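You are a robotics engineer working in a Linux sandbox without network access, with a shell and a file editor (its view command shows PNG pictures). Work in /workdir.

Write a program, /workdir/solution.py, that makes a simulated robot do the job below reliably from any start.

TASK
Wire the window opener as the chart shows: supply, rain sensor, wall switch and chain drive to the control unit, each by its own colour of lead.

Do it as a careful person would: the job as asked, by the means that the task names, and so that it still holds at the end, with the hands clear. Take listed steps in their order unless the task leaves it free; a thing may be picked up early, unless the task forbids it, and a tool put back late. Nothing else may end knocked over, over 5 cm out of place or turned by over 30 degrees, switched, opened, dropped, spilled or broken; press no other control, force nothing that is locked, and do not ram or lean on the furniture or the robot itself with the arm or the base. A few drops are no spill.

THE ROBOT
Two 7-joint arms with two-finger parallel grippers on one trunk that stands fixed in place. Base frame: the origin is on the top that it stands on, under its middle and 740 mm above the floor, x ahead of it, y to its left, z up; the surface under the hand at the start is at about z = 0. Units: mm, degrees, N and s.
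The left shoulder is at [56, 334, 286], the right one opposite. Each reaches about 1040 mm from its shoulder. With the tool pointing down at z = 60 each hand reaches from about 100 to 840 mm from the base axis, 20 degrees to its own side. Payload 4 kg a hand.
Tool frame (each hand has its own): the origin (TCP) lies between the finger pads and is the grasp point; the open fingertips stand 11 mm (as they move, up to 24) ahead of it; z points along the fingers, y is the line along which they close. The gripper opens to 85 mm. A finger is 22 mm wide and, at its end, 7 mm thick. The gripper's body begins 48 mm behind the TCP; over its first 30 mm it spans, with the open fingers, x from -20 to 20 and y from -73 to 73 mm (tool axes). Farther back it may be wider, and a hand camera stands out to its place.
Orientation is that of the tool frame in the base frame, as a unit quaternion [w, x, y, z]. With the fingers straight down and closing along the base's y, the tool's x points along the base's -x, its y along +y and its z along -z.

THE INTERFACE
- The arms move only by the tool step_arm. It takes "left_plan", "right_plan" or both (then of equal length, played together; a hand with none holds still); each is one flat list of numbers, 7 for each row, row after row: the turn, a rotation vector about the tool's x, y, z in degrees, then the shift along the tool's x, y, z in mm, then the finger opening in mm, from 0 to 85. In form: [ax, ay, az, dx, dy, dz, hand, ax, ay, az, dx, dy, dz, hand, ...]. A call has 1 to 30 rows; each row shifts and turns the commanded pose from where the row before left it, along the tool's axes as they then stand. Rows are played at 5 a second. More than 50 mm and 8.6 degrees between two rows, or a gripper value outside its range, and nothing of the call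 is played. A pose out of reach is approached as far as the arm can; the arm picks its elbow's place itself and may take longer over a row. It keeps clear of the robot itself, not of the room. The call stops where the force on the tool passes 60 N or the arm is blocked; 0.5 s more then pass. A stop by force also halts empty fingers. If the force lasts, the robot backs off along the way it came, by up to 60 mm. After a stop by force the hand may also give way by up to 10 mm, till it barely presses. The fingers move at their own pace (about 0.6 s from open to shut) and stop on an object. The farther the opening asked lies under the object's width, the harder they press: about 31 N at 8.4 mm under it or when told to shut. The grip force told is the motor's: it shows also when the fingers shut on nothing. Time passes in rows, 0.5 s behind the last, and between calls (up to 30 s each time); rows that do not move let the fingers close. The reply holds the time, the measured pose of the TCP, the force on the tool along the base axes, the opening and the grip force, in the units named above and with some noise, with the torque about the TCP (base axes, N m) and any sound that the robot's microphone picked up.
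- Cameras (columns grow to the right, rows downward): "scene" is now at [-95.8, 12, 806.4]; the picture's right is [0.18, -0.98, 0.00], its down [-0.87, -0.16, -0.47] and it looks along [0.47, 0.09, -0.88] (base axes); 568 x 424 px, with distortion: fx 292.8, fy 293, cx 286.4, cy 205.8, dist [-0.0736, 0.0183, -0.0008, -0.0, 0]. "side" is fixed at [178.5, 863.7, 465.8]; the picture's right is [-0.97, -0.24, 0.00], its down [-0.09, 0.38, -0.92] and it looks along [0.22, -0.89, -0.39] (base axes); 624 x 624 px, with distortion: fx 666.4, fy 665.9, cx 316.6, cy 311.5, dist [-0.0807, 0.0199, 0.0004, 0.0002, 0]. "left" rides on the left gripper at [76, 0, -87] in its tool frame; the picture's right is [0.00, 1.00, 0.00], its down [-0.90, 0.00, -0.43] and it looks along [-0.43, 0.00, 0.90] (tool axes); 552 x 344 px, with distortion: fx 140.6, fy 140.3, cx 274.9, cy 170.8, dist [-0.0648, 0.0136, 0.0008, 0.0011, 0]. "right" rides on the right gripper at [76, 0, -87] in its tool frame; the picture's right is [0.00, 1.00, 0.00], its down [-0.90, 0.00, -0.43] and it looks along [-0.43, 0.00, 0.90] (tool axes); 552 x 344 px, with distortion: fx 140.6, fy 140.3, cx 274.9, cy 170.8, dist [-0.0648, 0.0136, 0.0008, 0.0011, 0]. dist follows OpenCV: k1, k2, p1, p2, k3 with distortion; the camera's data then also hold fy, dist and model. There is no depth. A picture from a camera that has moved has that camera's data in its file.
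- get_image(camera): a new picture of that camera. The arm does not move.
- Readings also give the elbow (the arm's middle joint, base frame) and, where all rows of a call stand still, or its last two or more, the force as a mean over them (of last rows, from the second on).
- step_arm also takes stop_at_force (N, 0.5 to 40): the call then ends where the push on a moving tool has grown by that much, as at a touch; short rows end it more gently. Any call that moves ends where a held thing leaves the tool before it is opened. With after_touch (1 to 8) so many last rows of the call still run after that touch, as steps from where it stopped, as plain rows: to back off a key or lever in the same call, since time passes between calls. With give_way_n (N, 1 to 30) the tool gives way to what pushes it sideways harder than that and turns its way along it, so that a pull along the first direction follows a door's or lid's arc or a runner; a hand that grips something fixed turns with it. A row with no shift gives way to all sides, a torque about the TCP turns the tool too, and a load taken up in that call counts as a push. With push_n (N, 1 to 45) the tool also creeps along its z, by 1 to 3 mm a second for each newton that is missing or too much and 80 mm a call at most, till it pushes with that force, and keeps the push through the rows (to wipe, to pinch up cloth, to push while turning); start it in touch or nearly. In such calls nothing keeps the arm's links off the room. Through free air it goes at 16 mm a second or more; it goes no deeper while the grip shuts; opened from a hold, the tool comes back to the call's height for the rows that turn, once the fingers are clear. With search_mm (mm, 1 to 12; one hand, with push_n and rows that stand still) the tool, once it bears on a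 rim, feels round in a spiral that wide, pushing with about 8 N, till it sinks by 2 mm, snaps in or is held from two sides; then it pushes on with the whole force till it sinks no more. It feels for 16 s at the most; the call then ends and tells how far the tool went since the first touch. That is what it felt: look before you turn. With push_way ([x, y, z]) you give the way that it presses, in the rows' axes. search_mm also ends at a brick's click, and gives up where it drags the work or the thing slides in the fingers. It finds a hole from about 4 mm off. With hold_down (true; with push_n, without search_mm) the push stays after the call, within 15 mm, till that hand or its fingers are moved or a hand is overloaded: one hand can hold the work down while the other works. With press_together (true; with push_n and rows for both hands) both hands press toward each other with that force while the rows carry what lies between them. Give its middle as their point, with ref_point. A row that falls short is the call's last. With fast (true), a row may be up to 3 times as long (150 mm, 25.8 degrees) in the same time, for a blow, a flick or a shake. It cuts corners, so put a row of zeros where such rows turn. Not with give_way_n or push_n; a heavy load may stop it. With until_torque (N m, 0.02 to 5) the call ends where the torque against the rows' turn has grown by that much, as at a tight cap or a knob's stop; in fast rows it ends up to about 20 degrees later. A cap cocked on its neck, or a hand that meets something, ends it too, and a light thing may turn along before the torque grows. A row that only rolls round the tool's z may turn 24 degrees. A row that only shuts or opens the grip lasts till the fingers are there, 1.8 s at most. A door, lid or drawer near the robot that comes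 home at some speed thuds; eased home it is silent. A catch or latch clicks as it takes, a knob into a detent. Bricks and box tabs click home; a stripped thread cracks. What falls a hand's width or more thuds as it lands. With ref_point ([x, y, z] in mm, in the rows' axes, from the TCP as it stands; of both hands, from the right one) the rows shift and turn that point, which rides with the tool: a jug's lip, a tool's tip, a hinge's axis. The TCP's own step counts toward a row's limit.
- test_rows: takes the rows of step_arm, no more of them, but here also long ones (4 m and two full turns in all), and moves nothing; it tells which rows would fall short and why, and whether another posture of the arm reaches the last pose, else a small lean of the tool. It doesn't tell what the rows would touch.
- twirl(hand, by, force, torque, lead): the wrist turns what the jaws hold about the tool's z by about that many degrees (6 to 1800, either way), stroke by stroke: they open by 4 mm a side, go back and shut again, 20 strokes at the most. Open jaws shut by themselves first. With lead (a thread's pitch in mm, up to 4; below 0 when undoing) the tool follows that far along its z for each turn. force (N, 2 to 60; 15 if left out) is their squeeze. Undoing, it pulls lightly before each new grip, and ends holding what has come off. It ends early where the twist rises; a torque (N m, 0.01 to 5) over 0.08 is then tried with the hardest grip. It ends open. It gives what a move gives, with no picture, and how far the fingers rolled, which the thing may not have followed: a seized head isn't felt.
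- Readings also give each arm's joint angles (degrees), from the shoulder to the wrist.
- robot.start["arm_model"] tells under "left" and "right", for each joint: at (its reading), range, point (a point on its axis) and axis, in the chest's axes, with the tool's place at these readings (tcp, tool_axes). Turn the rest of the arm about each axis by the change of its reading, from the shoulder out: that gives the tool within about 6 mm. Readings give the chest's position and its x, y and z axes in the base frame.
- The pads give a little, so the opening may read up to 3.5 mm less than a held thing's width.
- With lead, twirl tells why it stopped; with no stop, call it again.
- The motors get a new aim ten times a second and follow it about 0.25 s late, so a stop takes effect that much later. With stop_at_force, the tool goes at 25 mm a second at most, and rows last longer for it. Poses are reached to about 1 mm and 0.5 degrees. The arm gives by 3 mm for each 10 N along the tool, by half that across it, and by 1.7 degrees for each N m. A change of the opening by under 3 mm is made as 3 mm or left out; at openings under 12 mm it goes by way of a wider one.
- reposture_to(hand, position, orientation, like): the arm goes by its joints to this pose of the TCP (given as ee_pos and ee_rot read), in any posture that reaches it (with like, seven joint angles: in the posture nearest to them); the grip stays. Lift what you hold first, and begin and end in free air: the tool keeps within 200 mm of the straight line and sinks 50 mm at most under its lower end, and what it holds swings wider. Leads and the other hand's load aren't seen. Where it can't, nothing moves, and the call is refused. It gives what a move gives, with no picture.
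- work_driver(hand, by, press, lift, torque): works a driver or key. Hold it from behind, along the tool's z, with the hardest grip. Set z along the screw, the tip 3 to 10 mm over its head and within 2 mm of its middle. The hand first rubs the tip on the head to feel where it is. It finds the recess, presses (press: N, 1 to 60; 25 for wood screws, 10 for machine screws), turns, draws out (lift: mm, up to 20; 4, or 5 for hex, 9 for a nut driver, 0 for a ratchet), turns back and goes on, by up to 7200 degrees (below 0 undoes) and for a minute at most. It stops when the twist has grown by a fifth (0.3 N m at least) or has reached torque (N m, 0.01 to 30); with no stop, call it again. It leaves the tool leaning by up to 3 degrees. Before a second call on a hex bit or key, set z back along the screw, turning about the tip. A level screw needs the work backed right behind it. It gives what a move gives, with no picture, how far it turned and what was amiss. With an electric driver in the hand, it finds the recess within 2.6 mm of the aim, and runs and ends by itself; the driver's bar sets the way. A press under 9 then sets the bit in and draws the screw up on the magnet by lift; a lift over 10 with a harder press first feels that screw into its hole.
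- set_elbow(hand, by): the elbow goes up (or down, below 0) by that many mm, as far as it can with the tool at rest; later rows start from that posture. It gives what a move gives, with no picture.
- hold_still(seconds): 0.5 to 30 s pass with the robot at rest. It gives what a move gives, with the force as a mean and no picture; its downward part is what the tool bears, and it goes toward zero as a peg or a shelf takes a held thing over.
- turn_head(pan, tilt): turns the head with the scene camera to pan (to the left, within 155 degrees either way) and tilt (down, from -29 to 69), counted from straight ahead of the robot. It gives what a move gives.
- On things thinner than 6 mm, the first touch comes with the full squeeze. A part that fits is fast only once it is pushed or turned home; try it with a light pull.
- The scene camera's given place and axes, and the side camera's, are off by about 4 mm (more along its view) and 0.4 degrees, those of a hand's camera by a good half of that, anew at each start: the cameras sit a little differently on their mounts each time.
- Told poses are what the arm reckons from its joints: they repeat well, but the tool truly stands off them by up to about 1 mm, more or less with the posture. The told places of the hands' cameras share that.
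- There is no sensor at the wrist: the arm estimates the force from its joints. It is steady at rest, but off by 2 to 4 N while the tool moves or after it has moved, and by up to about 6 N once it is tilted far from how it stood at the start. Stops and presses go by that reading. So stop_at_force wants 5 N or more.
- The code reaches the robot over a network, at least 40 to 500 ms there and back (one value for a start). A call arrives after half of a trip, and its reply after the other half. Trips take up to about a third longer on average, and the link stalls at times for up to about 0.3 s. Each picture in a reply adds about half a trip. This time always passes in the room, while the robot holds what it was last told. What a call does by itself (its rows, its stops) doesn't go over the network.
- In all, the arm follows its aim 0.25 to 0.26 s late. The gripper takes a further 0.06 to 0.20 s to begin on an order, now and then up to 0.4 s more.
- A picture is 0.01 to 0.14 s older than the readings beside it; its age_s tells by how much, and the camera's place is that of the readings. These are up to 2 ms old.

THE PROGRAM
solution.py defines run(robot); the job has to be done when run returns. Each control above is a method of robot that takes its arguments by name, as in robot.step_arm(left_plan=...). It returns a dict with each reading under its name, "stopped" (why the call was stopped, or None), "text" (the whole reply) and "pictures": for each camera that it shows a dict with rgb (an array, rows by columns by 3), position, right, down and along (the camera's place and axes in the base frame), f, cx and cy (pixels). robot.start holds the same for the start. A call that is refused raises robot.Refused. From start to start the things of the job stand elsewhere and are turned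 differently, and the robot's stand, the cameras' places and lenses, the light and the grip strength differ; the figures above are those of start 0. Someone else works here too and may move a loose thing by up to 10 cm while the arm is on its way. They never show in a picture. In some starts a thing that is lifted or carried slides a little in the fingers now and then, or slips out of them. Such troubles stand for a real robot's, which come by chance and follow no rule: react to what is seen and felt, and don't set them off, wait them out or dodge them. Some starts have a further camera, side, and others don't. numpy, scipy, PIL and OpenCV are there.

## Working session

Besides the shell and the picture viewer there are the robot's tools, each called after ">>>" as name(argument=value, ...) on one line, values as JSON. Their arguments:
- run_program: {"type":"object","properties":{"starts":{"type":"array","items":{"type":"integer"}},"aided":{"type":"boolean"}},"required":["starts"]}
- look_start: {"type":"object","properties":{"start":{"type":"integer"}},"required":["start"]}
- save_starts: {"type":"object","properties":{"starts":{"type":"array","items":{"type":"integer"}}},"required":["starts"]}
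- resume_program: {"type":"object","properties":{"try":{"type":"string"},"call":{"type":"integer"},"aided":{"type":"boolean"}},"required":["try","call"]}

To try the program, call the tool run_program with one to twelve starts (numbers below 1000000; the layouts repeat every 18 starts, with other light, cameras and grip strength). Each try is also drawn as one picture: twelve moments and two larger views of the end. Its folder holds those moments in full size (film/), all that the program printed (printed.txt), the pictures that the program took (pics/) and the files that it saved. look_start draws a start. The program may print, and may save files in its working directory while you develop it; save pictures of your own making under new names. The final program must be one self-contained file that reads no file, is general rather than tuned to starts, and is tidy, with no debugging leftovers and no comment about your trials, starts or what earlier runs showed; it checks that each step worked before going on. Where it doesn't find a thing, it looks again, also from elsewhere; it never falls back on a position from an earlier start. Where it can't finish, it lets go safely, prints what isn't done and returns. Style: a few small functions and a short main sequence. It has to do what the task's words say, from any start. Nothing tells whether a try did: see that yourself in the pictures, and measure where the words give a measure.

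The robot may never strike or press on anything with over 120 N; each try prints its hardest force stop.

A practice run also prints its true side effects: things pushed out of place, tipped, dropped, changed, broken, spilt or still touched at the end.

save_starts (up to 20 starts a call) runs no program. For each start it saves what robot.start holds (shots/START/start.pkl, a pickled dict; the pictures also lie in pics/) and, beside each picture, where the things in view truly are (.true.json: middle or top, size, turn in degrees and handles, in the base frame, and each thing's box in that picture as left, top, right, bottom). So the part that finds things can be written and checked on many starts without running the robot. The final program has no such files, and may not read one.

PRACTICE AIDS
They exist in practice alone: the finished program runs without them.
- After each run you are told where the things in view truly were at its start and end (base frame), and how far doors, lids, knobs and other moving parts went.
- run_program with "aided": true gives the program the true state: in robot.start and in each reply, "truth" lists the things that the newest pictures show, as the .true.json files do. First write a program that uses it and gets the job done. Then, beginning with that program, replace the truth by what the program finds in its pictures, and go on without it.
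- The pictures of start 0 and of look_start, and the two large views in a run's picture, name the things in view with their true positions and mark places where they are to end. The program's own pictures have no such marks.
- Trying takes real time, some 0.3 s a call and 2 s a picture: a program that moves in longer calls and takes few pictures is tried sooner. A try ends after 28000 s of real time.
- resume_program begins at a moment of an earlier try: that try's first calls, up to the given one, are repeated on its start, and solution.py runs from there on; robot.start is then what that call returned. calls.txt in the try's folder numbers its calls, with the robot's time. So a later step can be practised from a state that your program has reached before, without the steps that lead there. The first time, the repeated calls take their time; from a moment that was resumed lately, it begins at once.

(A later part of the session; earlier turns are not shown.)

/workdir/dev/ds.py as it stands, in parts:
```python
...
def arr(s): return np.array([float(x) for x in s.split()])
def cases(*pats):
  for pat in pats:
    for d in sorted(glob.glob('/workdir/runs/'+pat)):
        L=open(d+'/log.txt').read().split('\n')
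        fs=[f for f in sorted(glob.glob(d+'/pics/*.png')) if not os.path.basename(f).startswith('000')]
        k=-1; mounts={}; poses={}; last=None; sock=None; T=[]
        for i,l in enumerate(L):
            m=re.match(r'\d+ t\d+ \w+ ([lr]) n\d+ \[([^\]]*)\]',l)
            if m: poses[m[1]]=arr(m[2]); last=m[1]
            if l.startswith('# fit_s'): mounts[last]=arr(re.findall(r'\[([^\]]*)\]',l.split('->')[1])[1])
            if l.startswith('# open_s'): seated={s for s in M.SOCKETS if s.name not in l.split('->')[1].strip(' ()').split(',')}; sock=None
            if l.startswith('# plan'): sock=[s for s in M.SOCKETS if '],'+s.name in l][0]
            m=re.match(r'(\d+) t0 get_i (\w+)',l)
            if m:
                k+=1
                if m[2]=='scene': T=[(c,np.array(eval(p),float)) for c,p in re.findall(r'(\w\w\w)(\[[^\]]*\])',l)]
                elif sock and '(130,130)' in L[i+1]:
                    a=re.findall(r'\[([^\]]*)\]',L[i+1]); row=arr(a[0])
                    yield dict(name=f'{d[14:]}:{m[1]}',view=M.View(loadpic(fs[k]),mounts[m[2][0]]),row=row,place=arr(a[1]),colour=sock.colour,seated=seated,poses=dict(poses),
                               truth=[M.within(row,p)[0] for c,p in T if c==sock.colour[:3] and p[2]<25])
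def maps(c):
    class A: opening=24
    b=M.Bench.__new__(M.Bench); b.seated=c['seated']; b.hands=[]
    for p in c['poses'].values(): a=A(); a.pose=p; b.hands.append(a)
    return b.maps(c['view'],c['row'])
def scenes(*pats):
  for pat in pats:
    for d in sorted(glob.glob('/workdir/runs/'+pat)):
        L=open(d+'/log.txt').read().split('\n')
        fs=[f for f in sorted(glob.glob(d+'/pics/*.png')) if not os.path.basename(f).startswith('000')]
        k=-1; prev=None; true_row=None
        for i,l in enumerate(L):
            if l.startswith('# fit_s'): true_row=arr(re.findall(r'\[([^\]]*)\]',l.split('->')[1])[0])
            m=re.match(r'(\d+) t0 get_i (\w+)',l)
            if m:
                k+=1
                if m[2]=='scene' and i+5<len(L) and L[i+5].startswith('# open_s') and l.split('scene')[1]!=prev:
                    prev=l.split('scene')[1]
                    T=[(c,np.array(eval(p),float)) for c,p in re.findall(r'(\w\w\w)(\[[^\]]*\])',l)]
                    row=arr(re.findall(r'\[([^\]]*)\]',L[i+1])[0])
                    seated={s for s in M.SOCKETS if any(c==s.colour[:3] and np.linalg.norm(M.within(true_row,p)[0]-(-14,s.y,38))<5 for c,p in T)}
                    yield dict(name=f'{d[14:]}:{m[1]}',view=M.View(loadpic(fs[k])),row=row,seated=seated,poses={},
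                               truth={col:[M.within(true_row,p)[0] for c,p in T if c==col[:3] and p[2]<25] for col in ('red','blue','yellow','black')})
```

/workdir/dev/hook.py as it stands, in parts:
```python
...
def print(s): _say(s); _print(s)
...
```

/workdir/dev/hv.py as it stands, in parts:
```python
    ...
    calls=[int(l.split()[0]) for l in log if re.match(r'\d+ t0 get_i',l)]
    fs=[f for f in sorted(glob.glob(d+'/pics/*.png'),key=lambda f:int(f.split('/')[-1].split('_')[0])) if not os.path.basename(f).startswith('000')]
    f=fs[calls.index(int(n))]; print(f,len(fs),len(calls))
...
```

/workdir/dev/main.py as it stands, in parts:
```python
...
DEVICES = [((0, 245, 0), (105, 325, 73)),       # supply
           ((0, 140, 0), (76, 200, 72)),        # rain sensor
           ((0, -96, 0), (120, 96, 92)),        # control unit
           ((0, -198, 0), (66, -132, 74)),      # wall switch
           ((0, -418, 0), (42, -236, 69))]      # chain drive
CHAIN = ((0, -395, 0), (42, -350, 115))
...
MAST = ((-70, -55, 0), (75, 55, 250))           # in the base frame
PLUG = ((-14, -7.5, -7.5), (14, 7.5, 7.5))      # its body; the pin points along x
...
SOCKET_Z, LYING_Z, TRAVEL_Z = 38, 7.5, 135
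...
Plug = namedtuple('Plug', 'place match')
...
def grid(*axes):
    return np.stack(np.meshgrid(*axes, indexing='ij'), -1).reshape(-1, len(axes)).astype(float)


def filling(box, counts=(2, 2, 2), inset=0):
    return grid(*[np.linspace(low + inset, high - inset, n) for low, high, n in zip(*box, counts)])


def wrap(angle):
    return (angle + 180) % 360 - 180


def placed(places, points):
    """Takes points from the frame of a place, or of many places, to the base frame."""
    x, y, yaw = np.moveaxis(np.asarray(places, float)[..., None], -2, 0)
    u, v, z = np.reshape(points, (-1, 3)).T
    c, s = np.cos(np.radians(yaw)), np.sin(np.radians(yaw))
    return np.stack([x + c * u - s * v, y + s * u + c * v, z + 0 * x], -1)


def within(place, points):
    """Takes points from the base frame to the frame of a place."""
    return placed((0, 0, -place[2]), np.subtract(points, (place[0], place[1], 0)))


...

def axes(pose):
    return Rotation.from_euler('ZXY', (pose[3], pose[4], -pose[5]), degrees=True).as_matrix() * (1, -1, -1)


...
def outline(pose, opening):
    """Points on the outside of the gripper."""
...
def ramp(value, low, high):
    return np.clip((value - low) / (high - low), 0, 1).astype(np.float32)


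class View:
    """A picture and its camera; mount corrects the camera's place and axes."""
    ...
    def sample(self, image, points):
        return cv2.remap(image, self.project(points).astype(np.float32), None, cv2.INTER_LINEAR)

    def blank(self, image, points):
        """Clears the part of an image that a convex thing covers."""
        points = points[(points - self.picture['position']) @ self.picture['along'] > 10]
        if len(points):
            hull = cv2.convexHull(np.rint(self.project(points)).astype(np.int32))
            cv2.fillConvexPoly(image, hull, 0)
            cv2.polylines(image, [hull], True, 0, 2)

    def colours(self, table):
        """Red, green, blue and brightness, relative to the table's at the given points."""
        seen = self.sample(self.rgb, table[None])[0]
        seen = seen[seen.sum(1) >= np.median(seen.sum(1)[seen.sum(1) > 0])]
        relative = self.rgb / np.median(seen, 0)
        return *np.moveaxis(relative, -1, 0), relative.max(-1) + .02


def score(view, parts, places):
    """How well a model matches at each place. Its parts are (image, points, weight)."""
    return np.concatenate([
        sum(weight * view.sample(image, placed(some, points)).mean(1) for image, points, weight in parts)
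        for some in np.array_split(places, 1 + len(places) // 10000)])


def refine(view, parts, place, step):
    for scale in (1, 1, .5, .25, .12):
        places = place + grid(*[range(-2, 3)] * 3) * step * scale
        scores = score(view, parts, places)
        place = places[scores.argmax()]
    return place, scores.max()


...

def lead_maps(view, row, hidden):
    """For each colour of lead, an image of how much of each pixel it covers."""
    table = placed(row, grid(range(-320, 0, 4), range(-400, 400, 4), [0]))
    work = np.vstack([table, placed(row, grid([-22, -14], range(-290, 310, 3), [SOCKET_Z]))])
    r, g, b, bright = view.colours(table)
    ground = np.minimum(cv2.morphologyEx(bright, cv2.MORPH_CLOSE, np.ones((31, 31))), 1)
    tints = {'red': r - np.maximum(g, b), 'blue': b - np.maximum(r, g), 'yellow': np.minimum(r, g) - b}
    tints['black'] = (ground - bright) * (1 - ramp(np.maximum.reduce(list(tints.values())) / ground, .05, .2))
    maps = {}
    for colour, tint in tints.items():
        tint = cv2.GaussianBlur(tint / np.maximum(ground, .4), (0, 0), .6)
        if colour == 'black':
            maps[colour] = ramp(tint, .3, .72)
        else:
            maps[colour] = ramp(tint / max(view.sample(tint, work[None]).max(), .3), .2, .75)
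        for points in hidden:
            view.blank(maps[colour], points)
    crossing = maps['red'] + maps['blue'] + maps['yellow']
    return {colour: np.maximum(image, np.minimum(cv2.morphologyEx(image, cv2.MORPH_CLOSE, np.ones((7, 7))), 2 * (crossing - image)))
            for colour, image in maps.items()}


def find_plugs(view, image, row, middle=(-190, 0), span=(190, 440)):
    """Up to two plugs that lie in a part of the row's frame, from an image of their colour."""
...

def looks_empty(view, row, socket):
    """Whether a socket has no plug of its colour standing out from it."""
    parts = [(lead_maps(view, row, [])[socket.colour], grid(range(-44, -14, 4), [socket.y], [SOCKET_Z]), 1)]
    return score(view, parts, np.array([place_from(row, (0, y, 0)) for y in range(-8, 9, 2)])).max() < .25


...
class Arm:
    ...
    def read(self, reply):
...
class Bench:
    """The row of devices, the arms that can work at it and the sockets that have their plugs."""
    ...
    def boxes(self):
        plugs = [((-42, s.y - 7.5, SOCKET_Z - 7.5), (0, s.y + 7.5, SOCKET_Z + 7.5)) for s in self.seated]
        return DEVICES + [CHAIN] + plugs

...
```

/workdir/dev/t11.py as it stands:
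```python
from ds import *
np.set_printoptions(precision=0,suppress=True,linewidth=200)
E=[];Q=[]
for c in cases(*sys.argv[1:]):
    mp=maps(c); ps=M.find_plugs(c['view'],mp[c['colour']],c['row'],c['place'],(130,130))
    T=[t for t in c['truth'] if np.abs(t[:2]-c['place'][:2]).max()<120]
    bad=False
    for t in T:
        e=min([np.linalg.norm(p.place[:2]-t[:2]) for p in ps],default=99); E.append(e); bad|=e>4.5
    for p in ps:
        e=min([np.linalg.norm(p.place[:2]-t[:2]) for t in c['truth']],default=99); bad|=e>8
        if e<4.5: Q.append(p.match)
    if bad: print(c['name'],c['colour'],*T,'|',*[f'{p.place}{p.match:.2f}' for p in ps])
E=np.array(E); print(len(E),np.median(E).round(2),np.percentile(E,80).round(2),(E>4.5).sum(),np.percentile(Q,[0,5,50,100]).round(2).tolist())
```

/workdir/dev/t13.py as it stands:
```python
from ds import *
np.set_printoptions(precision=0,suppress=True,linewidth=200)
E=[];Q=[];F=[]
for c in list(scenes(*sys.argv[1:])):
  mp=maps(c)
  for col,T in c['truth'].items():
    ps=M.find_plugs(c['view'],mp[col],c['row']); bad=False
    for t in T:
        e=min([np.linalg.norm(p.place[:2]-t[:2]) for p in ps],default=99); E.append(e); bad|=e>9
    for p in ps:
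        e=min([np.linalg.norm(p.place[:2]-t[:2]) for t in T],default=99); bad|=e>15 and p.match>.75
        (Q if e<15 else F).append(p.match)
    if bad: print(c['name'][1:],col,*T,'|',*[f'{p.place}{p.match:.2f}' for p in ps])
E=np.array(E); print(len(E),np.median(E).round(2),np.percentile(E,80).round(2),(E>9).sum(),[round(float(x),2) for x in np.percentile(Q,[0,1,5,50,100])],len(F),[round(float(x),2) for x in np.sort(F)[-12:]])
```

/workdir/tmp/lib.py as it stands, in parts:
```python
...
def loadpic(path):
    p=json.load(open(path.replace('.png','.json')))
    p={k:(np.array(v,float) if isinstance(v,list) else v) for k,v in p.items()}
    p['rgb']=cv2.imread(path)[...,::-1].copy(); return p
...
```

```bash
cd /workdir/dev; cp main.py main_v5.py; python3 - <<'EOF'
import re
s=open('main.py').read()
def sub(old,new,count=1):
    global s
    assert s.count(old)>=1,old
    s=s.replace(old,new,count)
def between(a,b,new):
    global s
    i=s.index(a); j=s.index(b,i); s=s[:i]+new+s[j:]

sub('''    def blank(self, image, points):
        """Clears the part of an image that a convex thing covers."""
        points = points[(points - self.picture['position']) @ self.picture['along'] > 10]
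        if len(points):
            hull = cv2.convexHull(np.rint(self.project(points)).astype(np.int32))
            cv2.fillConvexPoly(image, hull, 0)
            cv2.polylines(image, [hull], True, 0, 2)
''','''    def blank(self, image, points):
        """Clears the part of an image that a convex thing covers."""
        hull = cv2.convexHull(np.rint(self.project(points)).astype(np.int32))
        cv2.fillConvexPoly(image, hull, 0)
        cv2.polylines(image, [hull], True, 0, 2)

    def uncovered(self, things):
        """An image of where the picture is not taken up by any of these convex things."""
        image = np.ones(self.rgb.shape[:2], np.float32)
        for points in things:
            points = points[(points - self.picture['position']) @ self.picture['along'] > 10]
            if len(points):
                self.blank(image, points)
        return image
''')
between('def lead_maps(','def looks_empty(','''def lead_maps(view, row):
    """For each colour of lead, an image of how much of each pixel it covers."""
    table = placed(row, grid(range(-320, 0, 4), range(-400, 400, 4), [0]))
    work = np.vstack([table, placed(row, grid([-22, -14], range(-290, 310, 3), [SOCKET_Z]))])
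    r, g, b, bright = view.colours(table)
    ground = np.minimum(cv2.morphologyEx(bright, cv2.MORPH_CLOSE, np.ones((31, 31))), 1)
    tints = {'red': r - np.maximum(g, b), 'blue': b - np.maximum(r, g), 'yellow': np.minimum(r, g) - b}
    tints['black'] = (ground - bright) * (1 - ramp(np.maximum.reduce(list(tints.values())) / ground, .05, .2))
    maps = {}
    for colour, tint in tints.items():
        tint = cv2.GaussianBlur(tint / np.maximum(ground, .4), (0, 0), .6)
        if colour == 'black':
            maps[colour] = ramp(tint, .3, .72)
        else:
            maps[colour] = ramp(tint / max(view.sample(tint, work[None]).max(), .3), .2, .75)
    return maps


class Overhead(View):
    """The table in front of the row as from straight above, in the row's frame and at 1 mm a pixel.

    It holds what all its views agree on, so that cables in the air drop out, while a part that is
    covered in one view is filled in from the others.
    """
    TABLE = grid(range(-420, 0), range(-480, 480), [LYING_Z])

    def __init__(self):
        self.seen, self.possible = {}, {}

    def project(self, points):
        return (points - self.TABLE[0])[..., 1::-1]

    def add(self, view, row, hidden):
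        uncovered = view.uncovered(hidden)
        maps = {colour: image * uncovered for colour, image in lead_maps(view, row).items()}
        coloured = maps['red'] + maps['blue'] + maps['yellow']
        points = placed(row, self.TABLE).reshape(420, -1, 3)
        for colour, image in maps.items():
            crossed = np.clip(2 * (coloured - image), 0, 1)
            bridged = np.minimum(cv2.morphologyEx(image, cv2.MORPH_CLOSE, np.ones((7, 7))), crossed)
            seen, absent = cv2.split(view.sample(np.dstack([np.maximum(image, bridged), uncovered - np.maximum(image, crossed)]), points))
            self.seen[colour] = np.maximum(self.seen.get(colour, 0), seen)
            self.possible[colour] = np.minimum(self.possible.get(colour, 1), 1 - absent)
        return self

    def lead(self, colour):
        return np.minimum(self.seen[colour], self.possible[colour])

    def things(self):
        """An image of all the leads."""
        return sum(ramp(image, .6, .9) if colour == 'black' else image for colour, image in self.seen.items())

    def plugs(self, colour, middle=(-190, 0), span=(190, 440)):
        """Up to two plugs of a colour that lie on a part of the table."""
        image = self.lead(colour)
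        spots = grid(*[np.arange(m - s, m + s, 4) for m, s in zip(middle, span)], [0])
        body, tail = filling(PLUG, (8, 5, 1), 1.5), grid(range(-30, -14, 3), [0], [0])
        beside = np.vstack([grid([-10, -3, 4, 11], [-12, 12], [0]), grid([-21, -28], [-9, 9], [0])])
        parts = [(image, body, 1), (image, tail, .4), (image, grid([18, 22], [-6, 0, 6], [0]), -.5), (image, beside, -.5)]
        found = []
        for _ in range(2):
            spots = spots[self.sample(image, spots[:, None] + grid([-4, 4], [-4, 4], [0])).mean(1) > .3]
            if not len(spots):
                break
            places = (spots[:, None] + grid([0], [0], range(0, 360, 20))).reshape(-1, 3)
            place, match = max((refine(self, parts, place, (1.5, 1.5, 5)) for place in places[np.argsort(-score(self, parts, places))[:8]]),
                               key=lambda fit: fit[1])
            if match > .6:
                found.append(Plug(np.r_[place[:2], wrap(place[2])], match))
            self.blank(image, placed(place, np.vstack([filling(PLUG, inset=-1), tail])))
        return found


''')
sub('lead_maps(view, row, [])[socket','lead_maps(view, row)[socket')
open('main.py','w').write(s)
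EOF
python3 - <<'EOF'
s=open('/workdir/dev/ds.py').read()
s=s.replace("sorted(glob.glob(d+'/pics/*.png'))","sorted(glob.glob(d+'/pics/*.png'),key=lambda f:int(f.split('/')[-1].split('_')[0]))")
i=s.index('def maps(c)'); j=s.index('def scenes')
s=s[:i]+'''def hidden(c):
    b=M.Bench.__new__(M.Bench); b.seated=c['seated']
    return [M.placed(c['row'], M.filling(box, inset=-3)) for box in b.boxes()] + [M.filling(M.MAST)]+[M.outline(p,24) for p in c['poses'].values()]
def over(c,o=None): return (o or M.Overhead()).add(c['view'],c['row'],hidden(c))
'''+s[j:]
open('/workdir/dev/ds.py','w').write(s)
s=open('/workdir/dev/t11.py').read()
s=s.replace("mp=maps(c); ps=M.find_plugs(c['view'],mp[c['colour']],c['row'],c['place'],(130,130))","ps=over(c).plugs(c['colour'],c['place'],(130,130))")
open('/workdir/dev/t11.py','w').write(s)
s=open('/workdir/dev/t13.py').read()
s=s.replace("mp=maps(c)","mp=over(c)").replace("M.find_plugs(c['view'],mp[col],c['row'])","mp.plugs(col)")
open('/workdir/dev/t13.py','w').write(s)
EOF
cd /workdir/dev; nproc; (time python3 t11.py '013_start1[0-35-7]' '013_start[278]' | tail -12) 2>&1 | cut -c1-200 & (python3 t13.py '013_*' | tail -22 | cut -c1-200 > ../tmp/o13.txt) ; wait; cat ../tmp/o13.txt
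```

```text
2
013_start10:126 blue [-102.   52.    8.] [-91.  34.  23.] | [-94.  35. -81.]1.16
013_start10:244 blue [-92. 156.   8.] [-94. 152.  23.] | [-97. 153.  -6.]1.37
013_start10:302 blue | [-60.  29. -27.]0.74
013_start10:464 black [-196. -162.    8.] | [-197. -162.   83.]1.12 [ -90. -291. -156.]0.75
013_start11:235 black [-264.  -70.    8.] | [-264.  -70.   93.]1.24 [-257. -176.  -84.]0.69
013_start13:106 blue [-137.  119.    8.] [-103.  123.    8.] | [-103.  126.  -72.]1.23 [-138.  124.  -78.]1.13
013_start15:82 red [-272.   64.    8.] | [-273.   63.  -90.]1.35 [-274.  108.  -97.]0.63
013_start15:133 blue [-71.  33.   8.] | [-83.  38. 155.]1.15 [-136.  115.  120.]0.61
013_start15:152 blue [-79. 105.  15.] | [ -83.  100. -132.]1.15
013_start16:228 black [-269. -162.    8.] | [-268. -161.  111.]1.32 [-253. -201.  103.]0.63
013_start2:103 blue [-104.  104.    8.] [-56.  99.   8.] | [-56. 101. -96.]1.30 [-104.  110.  -99.]1.21
125 1.47 2.56 6 [0.79, 1.02, 1.28, 1.37]

real	0m22.717s
user	0m18.199s
sys	0m2.569s
13_start0:353 blue [-26.  40.   9.] | [-48.  38. -10.]0.84
13_start0:365 blue [-26.  38.   9.] | [ -48.   36. -158.]0.67
13_start0:381 blue [-23.  42.   8.] | [-45.  48. 178.]0.89
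13_start0:417 blue [-23.  42.   8.] | [-31.  49.   2.]0.80
13_start0:417 yellow [-105.   -5.    8.] [-37.  26.   8.] | [-106.   -8.  123.]1.07
13_start0:457 blue [-23.  42.   8.] | [-33.  48. -11.]0.76
13_start0:457 yellow [-105.   -5.    8.] [-37.  26.   8.] | [-106.   -9.  123.]1.05
13_start0:494 blue [-24.  42.   8.] | [ -50.   42. -172.]0.81 [-75.  55. -31.]0.60
13_start0:494 yellow [-105.   -5.    8.] [-39.  24.   8.] | [-106.   -8.  124.]1.07 [-40.  13. 129.]0.69
13_start0:530 blue [-24.  42.   8.] | [ -48.   44. -174.]0.86
13_start0:530 yellow [-105.   -5.    8.] [-39.  24.   8.] | [-106.   -8.  124.]1.07 [-40.  14. 128.]0.71
13_start0:614 blue [-26.  44.   8.] | [ -48.   42. -168.]0.88
13_start14:154 blue [-31.  81.   8.] |
13_start14:466 blue [-26.  71.   8.] |
13_start14:518 blue [-33.  36.   8.] | [ -51.   25. -135.]0.88
13_start14:532 blue [-25.  35.   8.] | [-48.  29.  13.]0.68
13_start14:549 blue [-31.  32.   8.] |
13_start14:590 blue [-31.  32.   8.] |
13_start15:130 blue [-71.  33.   8.] | [-80.  36. 164.]1.00
13_start17:229 black [-251.  -25.    8.] | [-254.  -29.   86.]1.23 [-330.  436. -121.]0.87
13_start17:252 black | [-328.  437. -120.]0.87 [-306.  445.  -99.]0.78
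543 3.14 4.87 21 [0.63, 0.72, 0.97, 1.07, 1.3] 14 [0.67, 0.68, 0.69, 0.78, 0.81, 0.84, 0.86, 0.87, 0.87, 0.88, 0.88, 0.89]
```

```bash
cd /workdir/dev; cat > t15.py <<'EOF'
from ds import *
np.set_printoptions(precision=0,suppress=True,linewidth=200)
def scans(pat):
    for d in sorted(glob.glob('/workdir/runs/'+pat)):
        L=open(d+'/log.txt').read().split('\n')
        fs=[f for f in sorted(glob.glob(d+'/pics/*.png'),key=lambda f:int(f.split('/')[-1].split('_')[0])) if not os.path.basename(f).startswith('000')]
        k=-1; mounts={}; poses={}; last=None; V=[]
        for i,l in enumerate(L):
            m=re.match(r'\d+ t\d+ \w+ ([lr]) n\d+ \[([^\]]*)\]',l)
            if m: poses[m[1]]=arr(m[2]); last=m[1]
            if l.startswith('# fit_s'): mounts[last]=arr(re.findall(r'\[([^\]]*)\]',l.split('->')[1])[1])
            if l.startswith('# open_s'): seated={s for s in M.SOCKETS if s.name not in l.split('->')[1].strip(' ()').split(',')}; V=[]
            if l.startswith('# scan'): yield d[14:]+':'+n,V,T
            m=re.match(r'(\d+) t0 get_i (\w+)',l)
            if m:
                k+=1
                if m[2]=='scene': n=m[1]; T=[(c,np.array(eval(p),float)) for c,p in re.findall(r'(\w\w\w)(\[[^\]]*\])',l)]
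                elif '(110,160)' in L[i+1]:
                    row=arr(re.findall(r'\[([^\]]*)\]',L[i+1])[0])
                    V.append(dict(view=M.View(loadpic(fs[k]),mounts[m[2][0]]),row=row,seated=seated,poses=dict(poses)))
tiles=[]
for name,V,T in scans('013_*'):
    if name not in sys.argv[1:]: continue
    o=M.Overhead()
    for c in V: over(c,o)
    ps=o.plugs('blue')
    print(name,len(V),[M.within(V[0]['row'],p)[0] for c,p in T if c=='blu' and p[2]<25],[f'{p.place}{p.match:.2f}' for p in ps])
    t=np.dstack([o.seen['blue']*.5,o.lead('blue'),o.lead('blue')])[::-1,::-1][:200,230:530]
    tiles.append(cv2.resize((t*255).astype(np.uint8),None,fx=1.5,fy=1.5))
while len(tiles)%3: tiles.append(tiles[0]*0)
cv2.imwrite('/workdir/tmp/c.png',np.vstack([np.hstack(tiles[k:k+3]) for k in range(0,len(tiles),3)]))
EOF
python3 t15.py 013_start0:155 013_start0:310 013_start0:457 013_start9:130 013_start14:154 013_start14:549
```

```text
013_start0:155 7 [array([-39.,  77.,   8.])] []
013_start0:310 7 [array([-26.,  64.,   8.])] ['[ -44.   63. -180.]0.71']
013_start0:457 7 [array([-24.,  42.,   8.])] ['[-26.  46. -23.]0.85']
013_start14:154 8 [array([-30.,  81.,   8.])] ['[-30.  79.   9.]1.04']
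013_start14:549 8 [array([-30.,  32.,   8.])] ['[-34.  31.  18.]0.76']
013_start9:130 8 [array([-42.,  62.,   8.])] ['[-40.  64. -83.]0.94']
```

View /workdir/tmp/c.png

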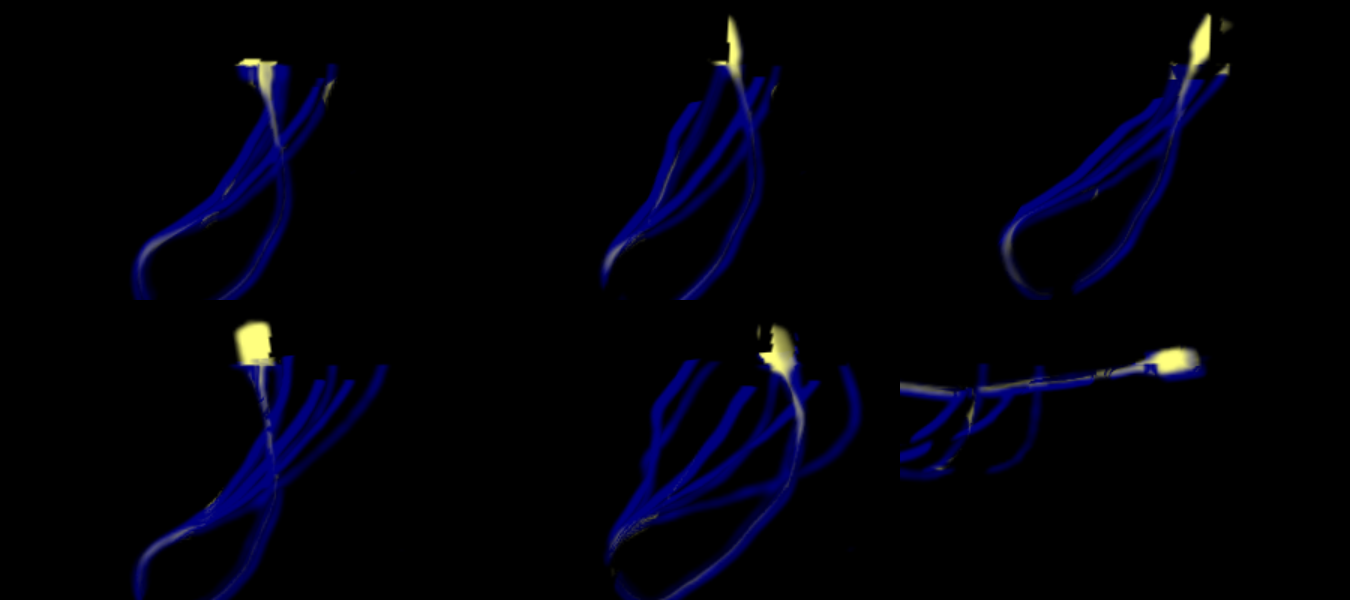

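```bash
cd /workdir/dev; python3 - <<'EOF'
s=open('main.py').read()
def sub(old,new,count=1):
    global s
    assert s.count(old)>=1,old
    s=s.replace(old,new,count)
def between(a,b,new):
    global s
    i=s.index(a); j=s.index(b,i); s=s[:i]+new+s[j:]

sub('''def axes(pose):''','''def seated_box(socket):
    return (-42, socket.y - 7.5, SOCKET_Z - 7.5), (0, socket.y + 7.5, SOCKET_Z + 7.5)


def axes(pose):''')
between('    def add(self, view, row, hidden):','    def lead(self','''    def add(self, view, row, seated, hands):
        maps = lead_maps(view, row)
        coloured = maps['red'] + maps['blue'] + maps['yellow']
        points = placed(row, self.TABLE).reshape(420, -1, 3)
        for colour, image in maps.items():
            boxes = DEVICES + [CHAIN] + [seated_box(socket) for socket in seated if socket.colour == colour]
            uncovered = view.uncovered([placed(row, filling(box, inset=-3)) for box in boxes] + [filling(MAST)] + hands)
            crossed = np.clip(2 * (coloured - image * (colour != 'black')), 0, 1)
            bridged = np.minimum(cv2.morphologyEx(image, cv2.MORPH_CLOSE, np.ones((7, 7))), crossed)
            seen = view.sample(uncovered * np.maximum(image, bridged), points)
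            absent = view.sample(uncovered * (1 - np.maximum(image, crossed)), points)
            self.seen[colour] = np.maximum(self.seen.get(colour, 0), seen)
            self.possible[colour] = np.minimum(self.possible.get(colour, 1), 1 - absent)

''')
open('main.py','w').write(s)
s=open('ds.py').read()
i=s.index('def hidden(c)'); j=s.index('def scenes')
s=s[:i]+'''def over(c,o=None):
    o=o or M.Overhead(); o.add(c['view'],c['row'],c['seated'],[M.outline(p,24) for p in c['poses'].values()]); return o
'''+s[j:]
open('ds.py','w').write(s)
EOF
python3 t15.py 013_start0:155 013_start0:310 013_start0:457 013_start9:130 013_start14:154 013_start14:549;  (python3 t11.py '013_start1[0-35-7]' '013_start[278]' | tail -1) 2>&1 | cut -c1-200 & (python3 t13.py '013_*' | tail -1 | cut -c1-200 > ../tmp/o13.txt) ; wait; cat ../tmp/o13.txt
```

```text
013_start0:155 7 [array([-39.,  77.,   8.])] ['[-59.  75. 175.]0.64']
013_start0:310 7 [array([-26.,  64.,   8.])] ['[-26.  65.  14.]1.04']
013_start0:457 7 [array([-24.,  42.,   8.])] ['[-26.  46. -23.]0.85']
013_start14:154 8 [array([-30.,  81.,   8.])] []
013_start14:549 8 [array([-30.,  32.,   8.])] ['[-34.  30.  18.]0.88']
013_start9:130 8 [array([-42.,  62.,   8.])] ['[-42.  64. -81.]0.82']
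125 1.46 2.56 6 [0.79, 1.04, 1.28, 1.37]
543 3.14 4.84 17 [0.63, 0.78, 0.97, 1.07, 1.3] 13 [0.63, 0.67, 0.68, 0.78, 0.81, 0.84, 0.86, 0.87, 0.87, 0.88, 0.88, 0.89]
```

View /workdir/tmp/c.png

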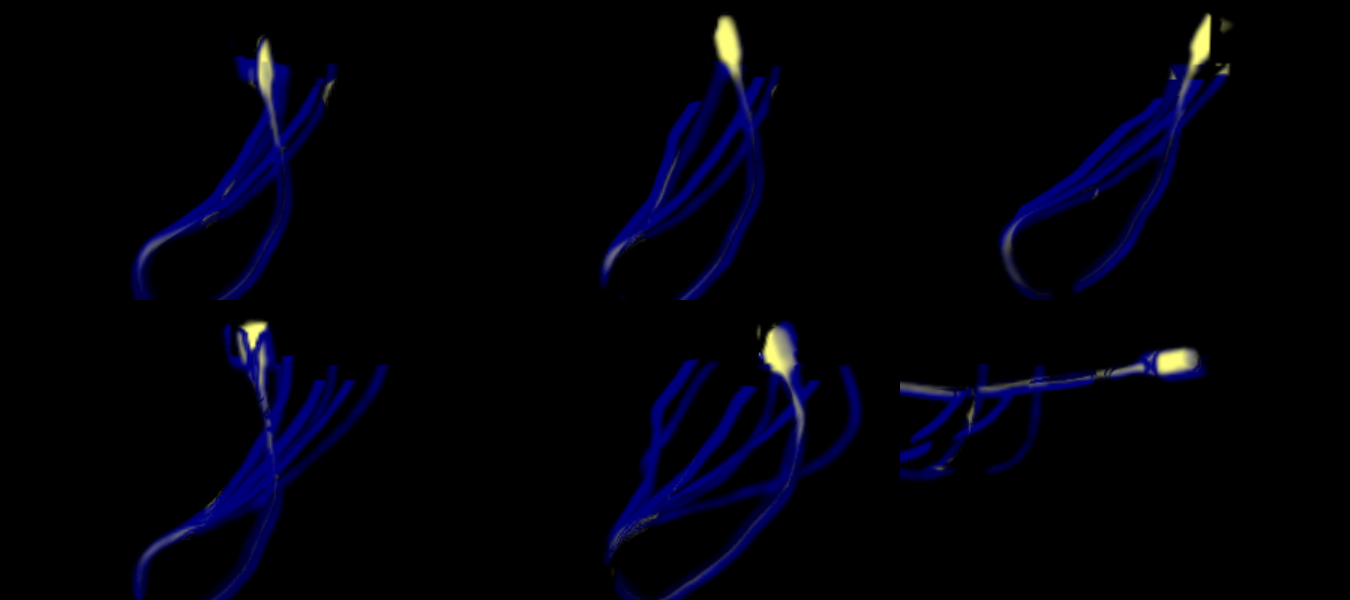

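```bash
cd /workdir/dev; python3 - <<'EOF'
s=open('main.py').read()
def between(a,b,new):
    global s
    i=s.index(a); j=s.index(b,i); s=s[:i]+new+s[j:]
between('    def add(self, view, row, seated, hands):','    def lead(self','''    def add(self, view, row, seated, hands):
        maps = lead_maps(view, row)
        coloured = maps['red'] + maps['blue'] + maps['yellow']
        points = placed(row, self.TABLE).reshape(420, -1, 3)
        rays = view.picture['position'] - points
        steep = ramp(rays[..., 2] / np.linalg.norm(rays, axis=-1), .55, .6)
        for colour, image in maps.items():
            boxes = DEVICES + [CHAIN] + [seated_box(socket) for socket in seated if socket.colour == colour]
            uncovered = view.uncovered([placed(row, filling(box, inset=-3)) for box in boxes] + [filling(MAST)] + hands)
            crossed = np.clip(2 * (coloured - image * (colour != 'black')), 0, 1)
            bridged = np.minimum(cv2.morphologyEx(image, cv2.MORPH_CLOSE, np.ones((7, 7))), crossed)
            seen = steep * view.sample(uncovered * np.maximum(image, bridged), points)
            absent = steep * view.sample(uncovered * (1 - np.maximum(image, cv2.dilate(crossed, np.ones((5, 5))))), points)
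            self.seen[colour] = np.maximum(self.seen.get(colour, 0), seen)
            self.possible[colour] = np.minimum(self.possible.get(colour, 1), 1 - absent)

''')
open('main.py','w').write(s)
EOF
python3 t15.py 013_start0:155 013_start0:310 013_start0:457 013_start9:130 013_start14:154 013_start14:549
```

```text
013_start0:155 7 [array([-39.,  77.,   8.])] ['[-57.  76. 177.]0.72']
013_start0:310 7 [array([-26.,  64.,   8.])] ['[-26.  65.  14.]1.05']
013_start0:457 7 [array([-24.,  42.,   8.])] ['[-26.  46. -23.]0.83']
013_start14:154 8 [array([-30.,  81.,   8.])] ['[-30.  80.   7.]0.95']
013_start14:549 8 [array([-30.,  32.,   8.])] ['[-34.  31.  19.]0.88']
013_start9:130 8 [array([-42.,  62.,   8.])] ['[-42.  66. -81.]0.95']
```

View /workdir/tmp/c.png

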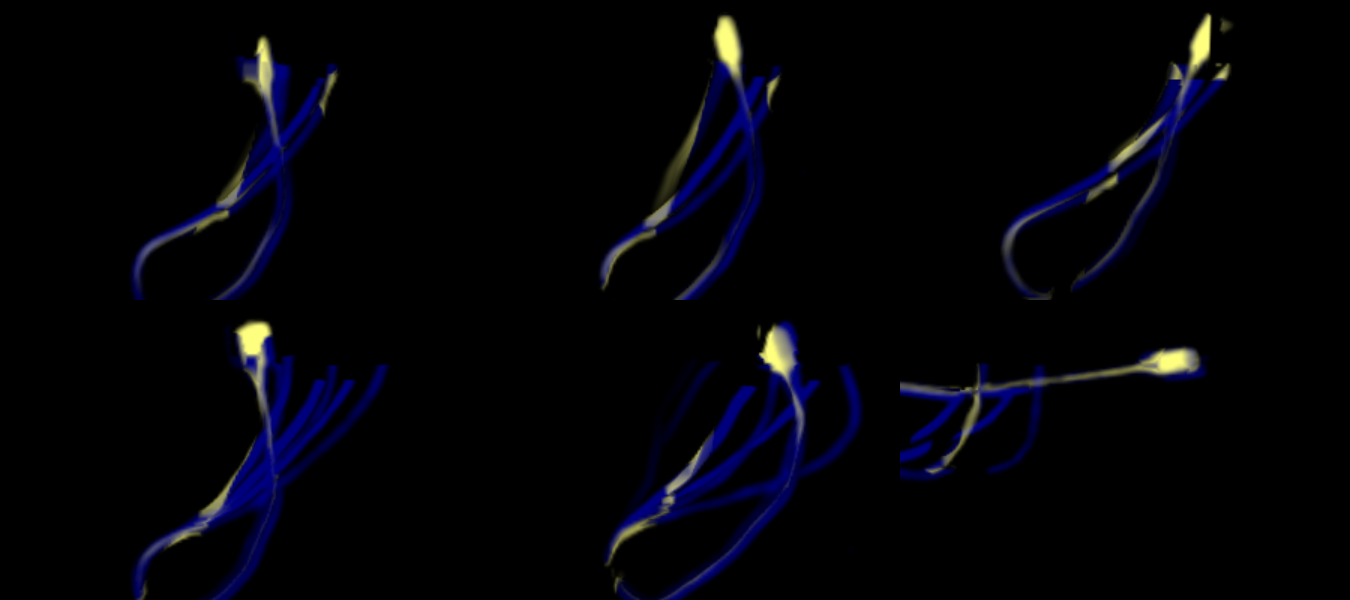

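```bash
cd /workdir/dev; cat > t16.py <<'EOF'
import sys; sel=sys.argv[1]; c0=[float(x) for x in sys.argv[2].split(',')]; sys.argv=sys.argv[:1]
exec(open('t15.py').read().split('tiles=[]')[0])
tiles=[];t2=[]
for name,V,T in scans(sel.split(':')[0]):
    if name!=sel: continue
    for c in V:
        P=M.placed(c['row'],M.grid(np.arange(c0[0]+40,c0[0]-40,-.4),np.arange(c0[1]+40,c0[1]-40,-.4),[7.5])).reshape(200,200,3)
        t=c['view'].sample(c['view'].rgb,P).astype(np.uint8)
        cv2.putText(t,str(M.within(c['row'],c['view'].picture['position'])[0]),(2,195),0,.4,(255,0,255),1); tiles.append(t)
        o=over(c); Q=M.grid(np.arange(c0[0]+40,c0[0]-40,-.4),np.arange(c0[1]+40,c0[1]-40,-.4),[7.5]).reshape(200,200,3)
        t2.append((np.dstack([o.sample(o.seen['blue'],Q),o.sample(o.possible['blue'],Q)*.5,o.sample(o.possible['blue'],Q)*.5])*255).astype(np.uint8))
cv2.imwrite('/workdir/tmp/c.png',np.vstack([np.hstack(tiles),np.hstack(t2)])[...,::-1])
EOF
python3 t16.py 013_start0:155 -39,77
```

```text
(no output)
```

View /workdir/tmp/c.png

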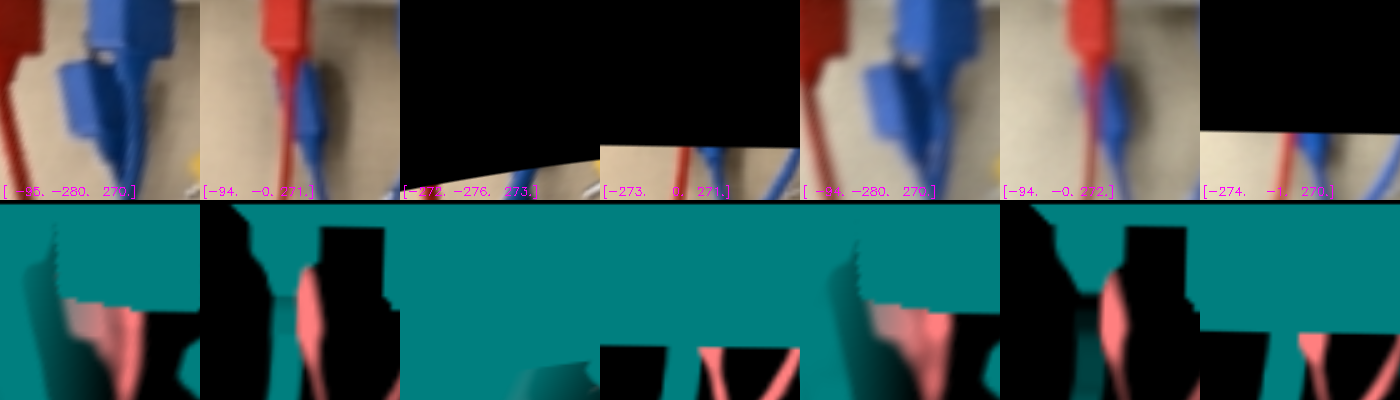

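```bash
cd /workdir/dev; sed -i "s/tints = {'red': r - np.maximum(g, b), 'blue': b - np.maximum(r, g), 'yellow'/tints = {'red': r - g, 'blue': b - g, 'yellow'/" main.py; python3 t15.py 013_start0:155 013_start0:310 013_start0:457 013_start9:130 013_start14:154 013_start14:549;  (python3 t11.py '013_start1[0-35-7]' '013_start[278]' | tail -1) 2>&1 | cut -c1-200 & (python3 t13.py '013_*' | tail -1 | cut -c1-200 > ../tmp/o13.txt) ; wait; cat ../tmp/o13.txt
```

```text
013_start0:155 7 [array([-39.,  77.,   8.])] ['[-42.  77.  16.]0.88']
013_start0:310 7 [array([-26.,  64.,   8.])] ['[-26.  65.  16.]1.07']
013_start0:457 7 [array([-24.,  42.,   8.])] ['[-26.  46. -23.]0.83']
013_start14:154 8 [array([-30.,  81.,   8.])] ['[-30.  80.   5.]1.20']
013_start14:549 8 [array([-30.,  32.,   8.])] ['[-33.  33.  22.]0.95']
013_start9:130 8 [array([-42.,  62.,   8.])] ['[-42.  66. -81.]1.03']
125 1.46 2.55 5 [0.79, 1.1, 1.28, 1.37]
543 3.14 4.81 15 [0.61, 0.8, 0.97, 1.07, 1.3] 12 [0.6, 0.67, 0.68, 0.78, 0.81, 0.84, 0.85, 0.87, 0.87, 0.88, 0.88, 0.89]
```

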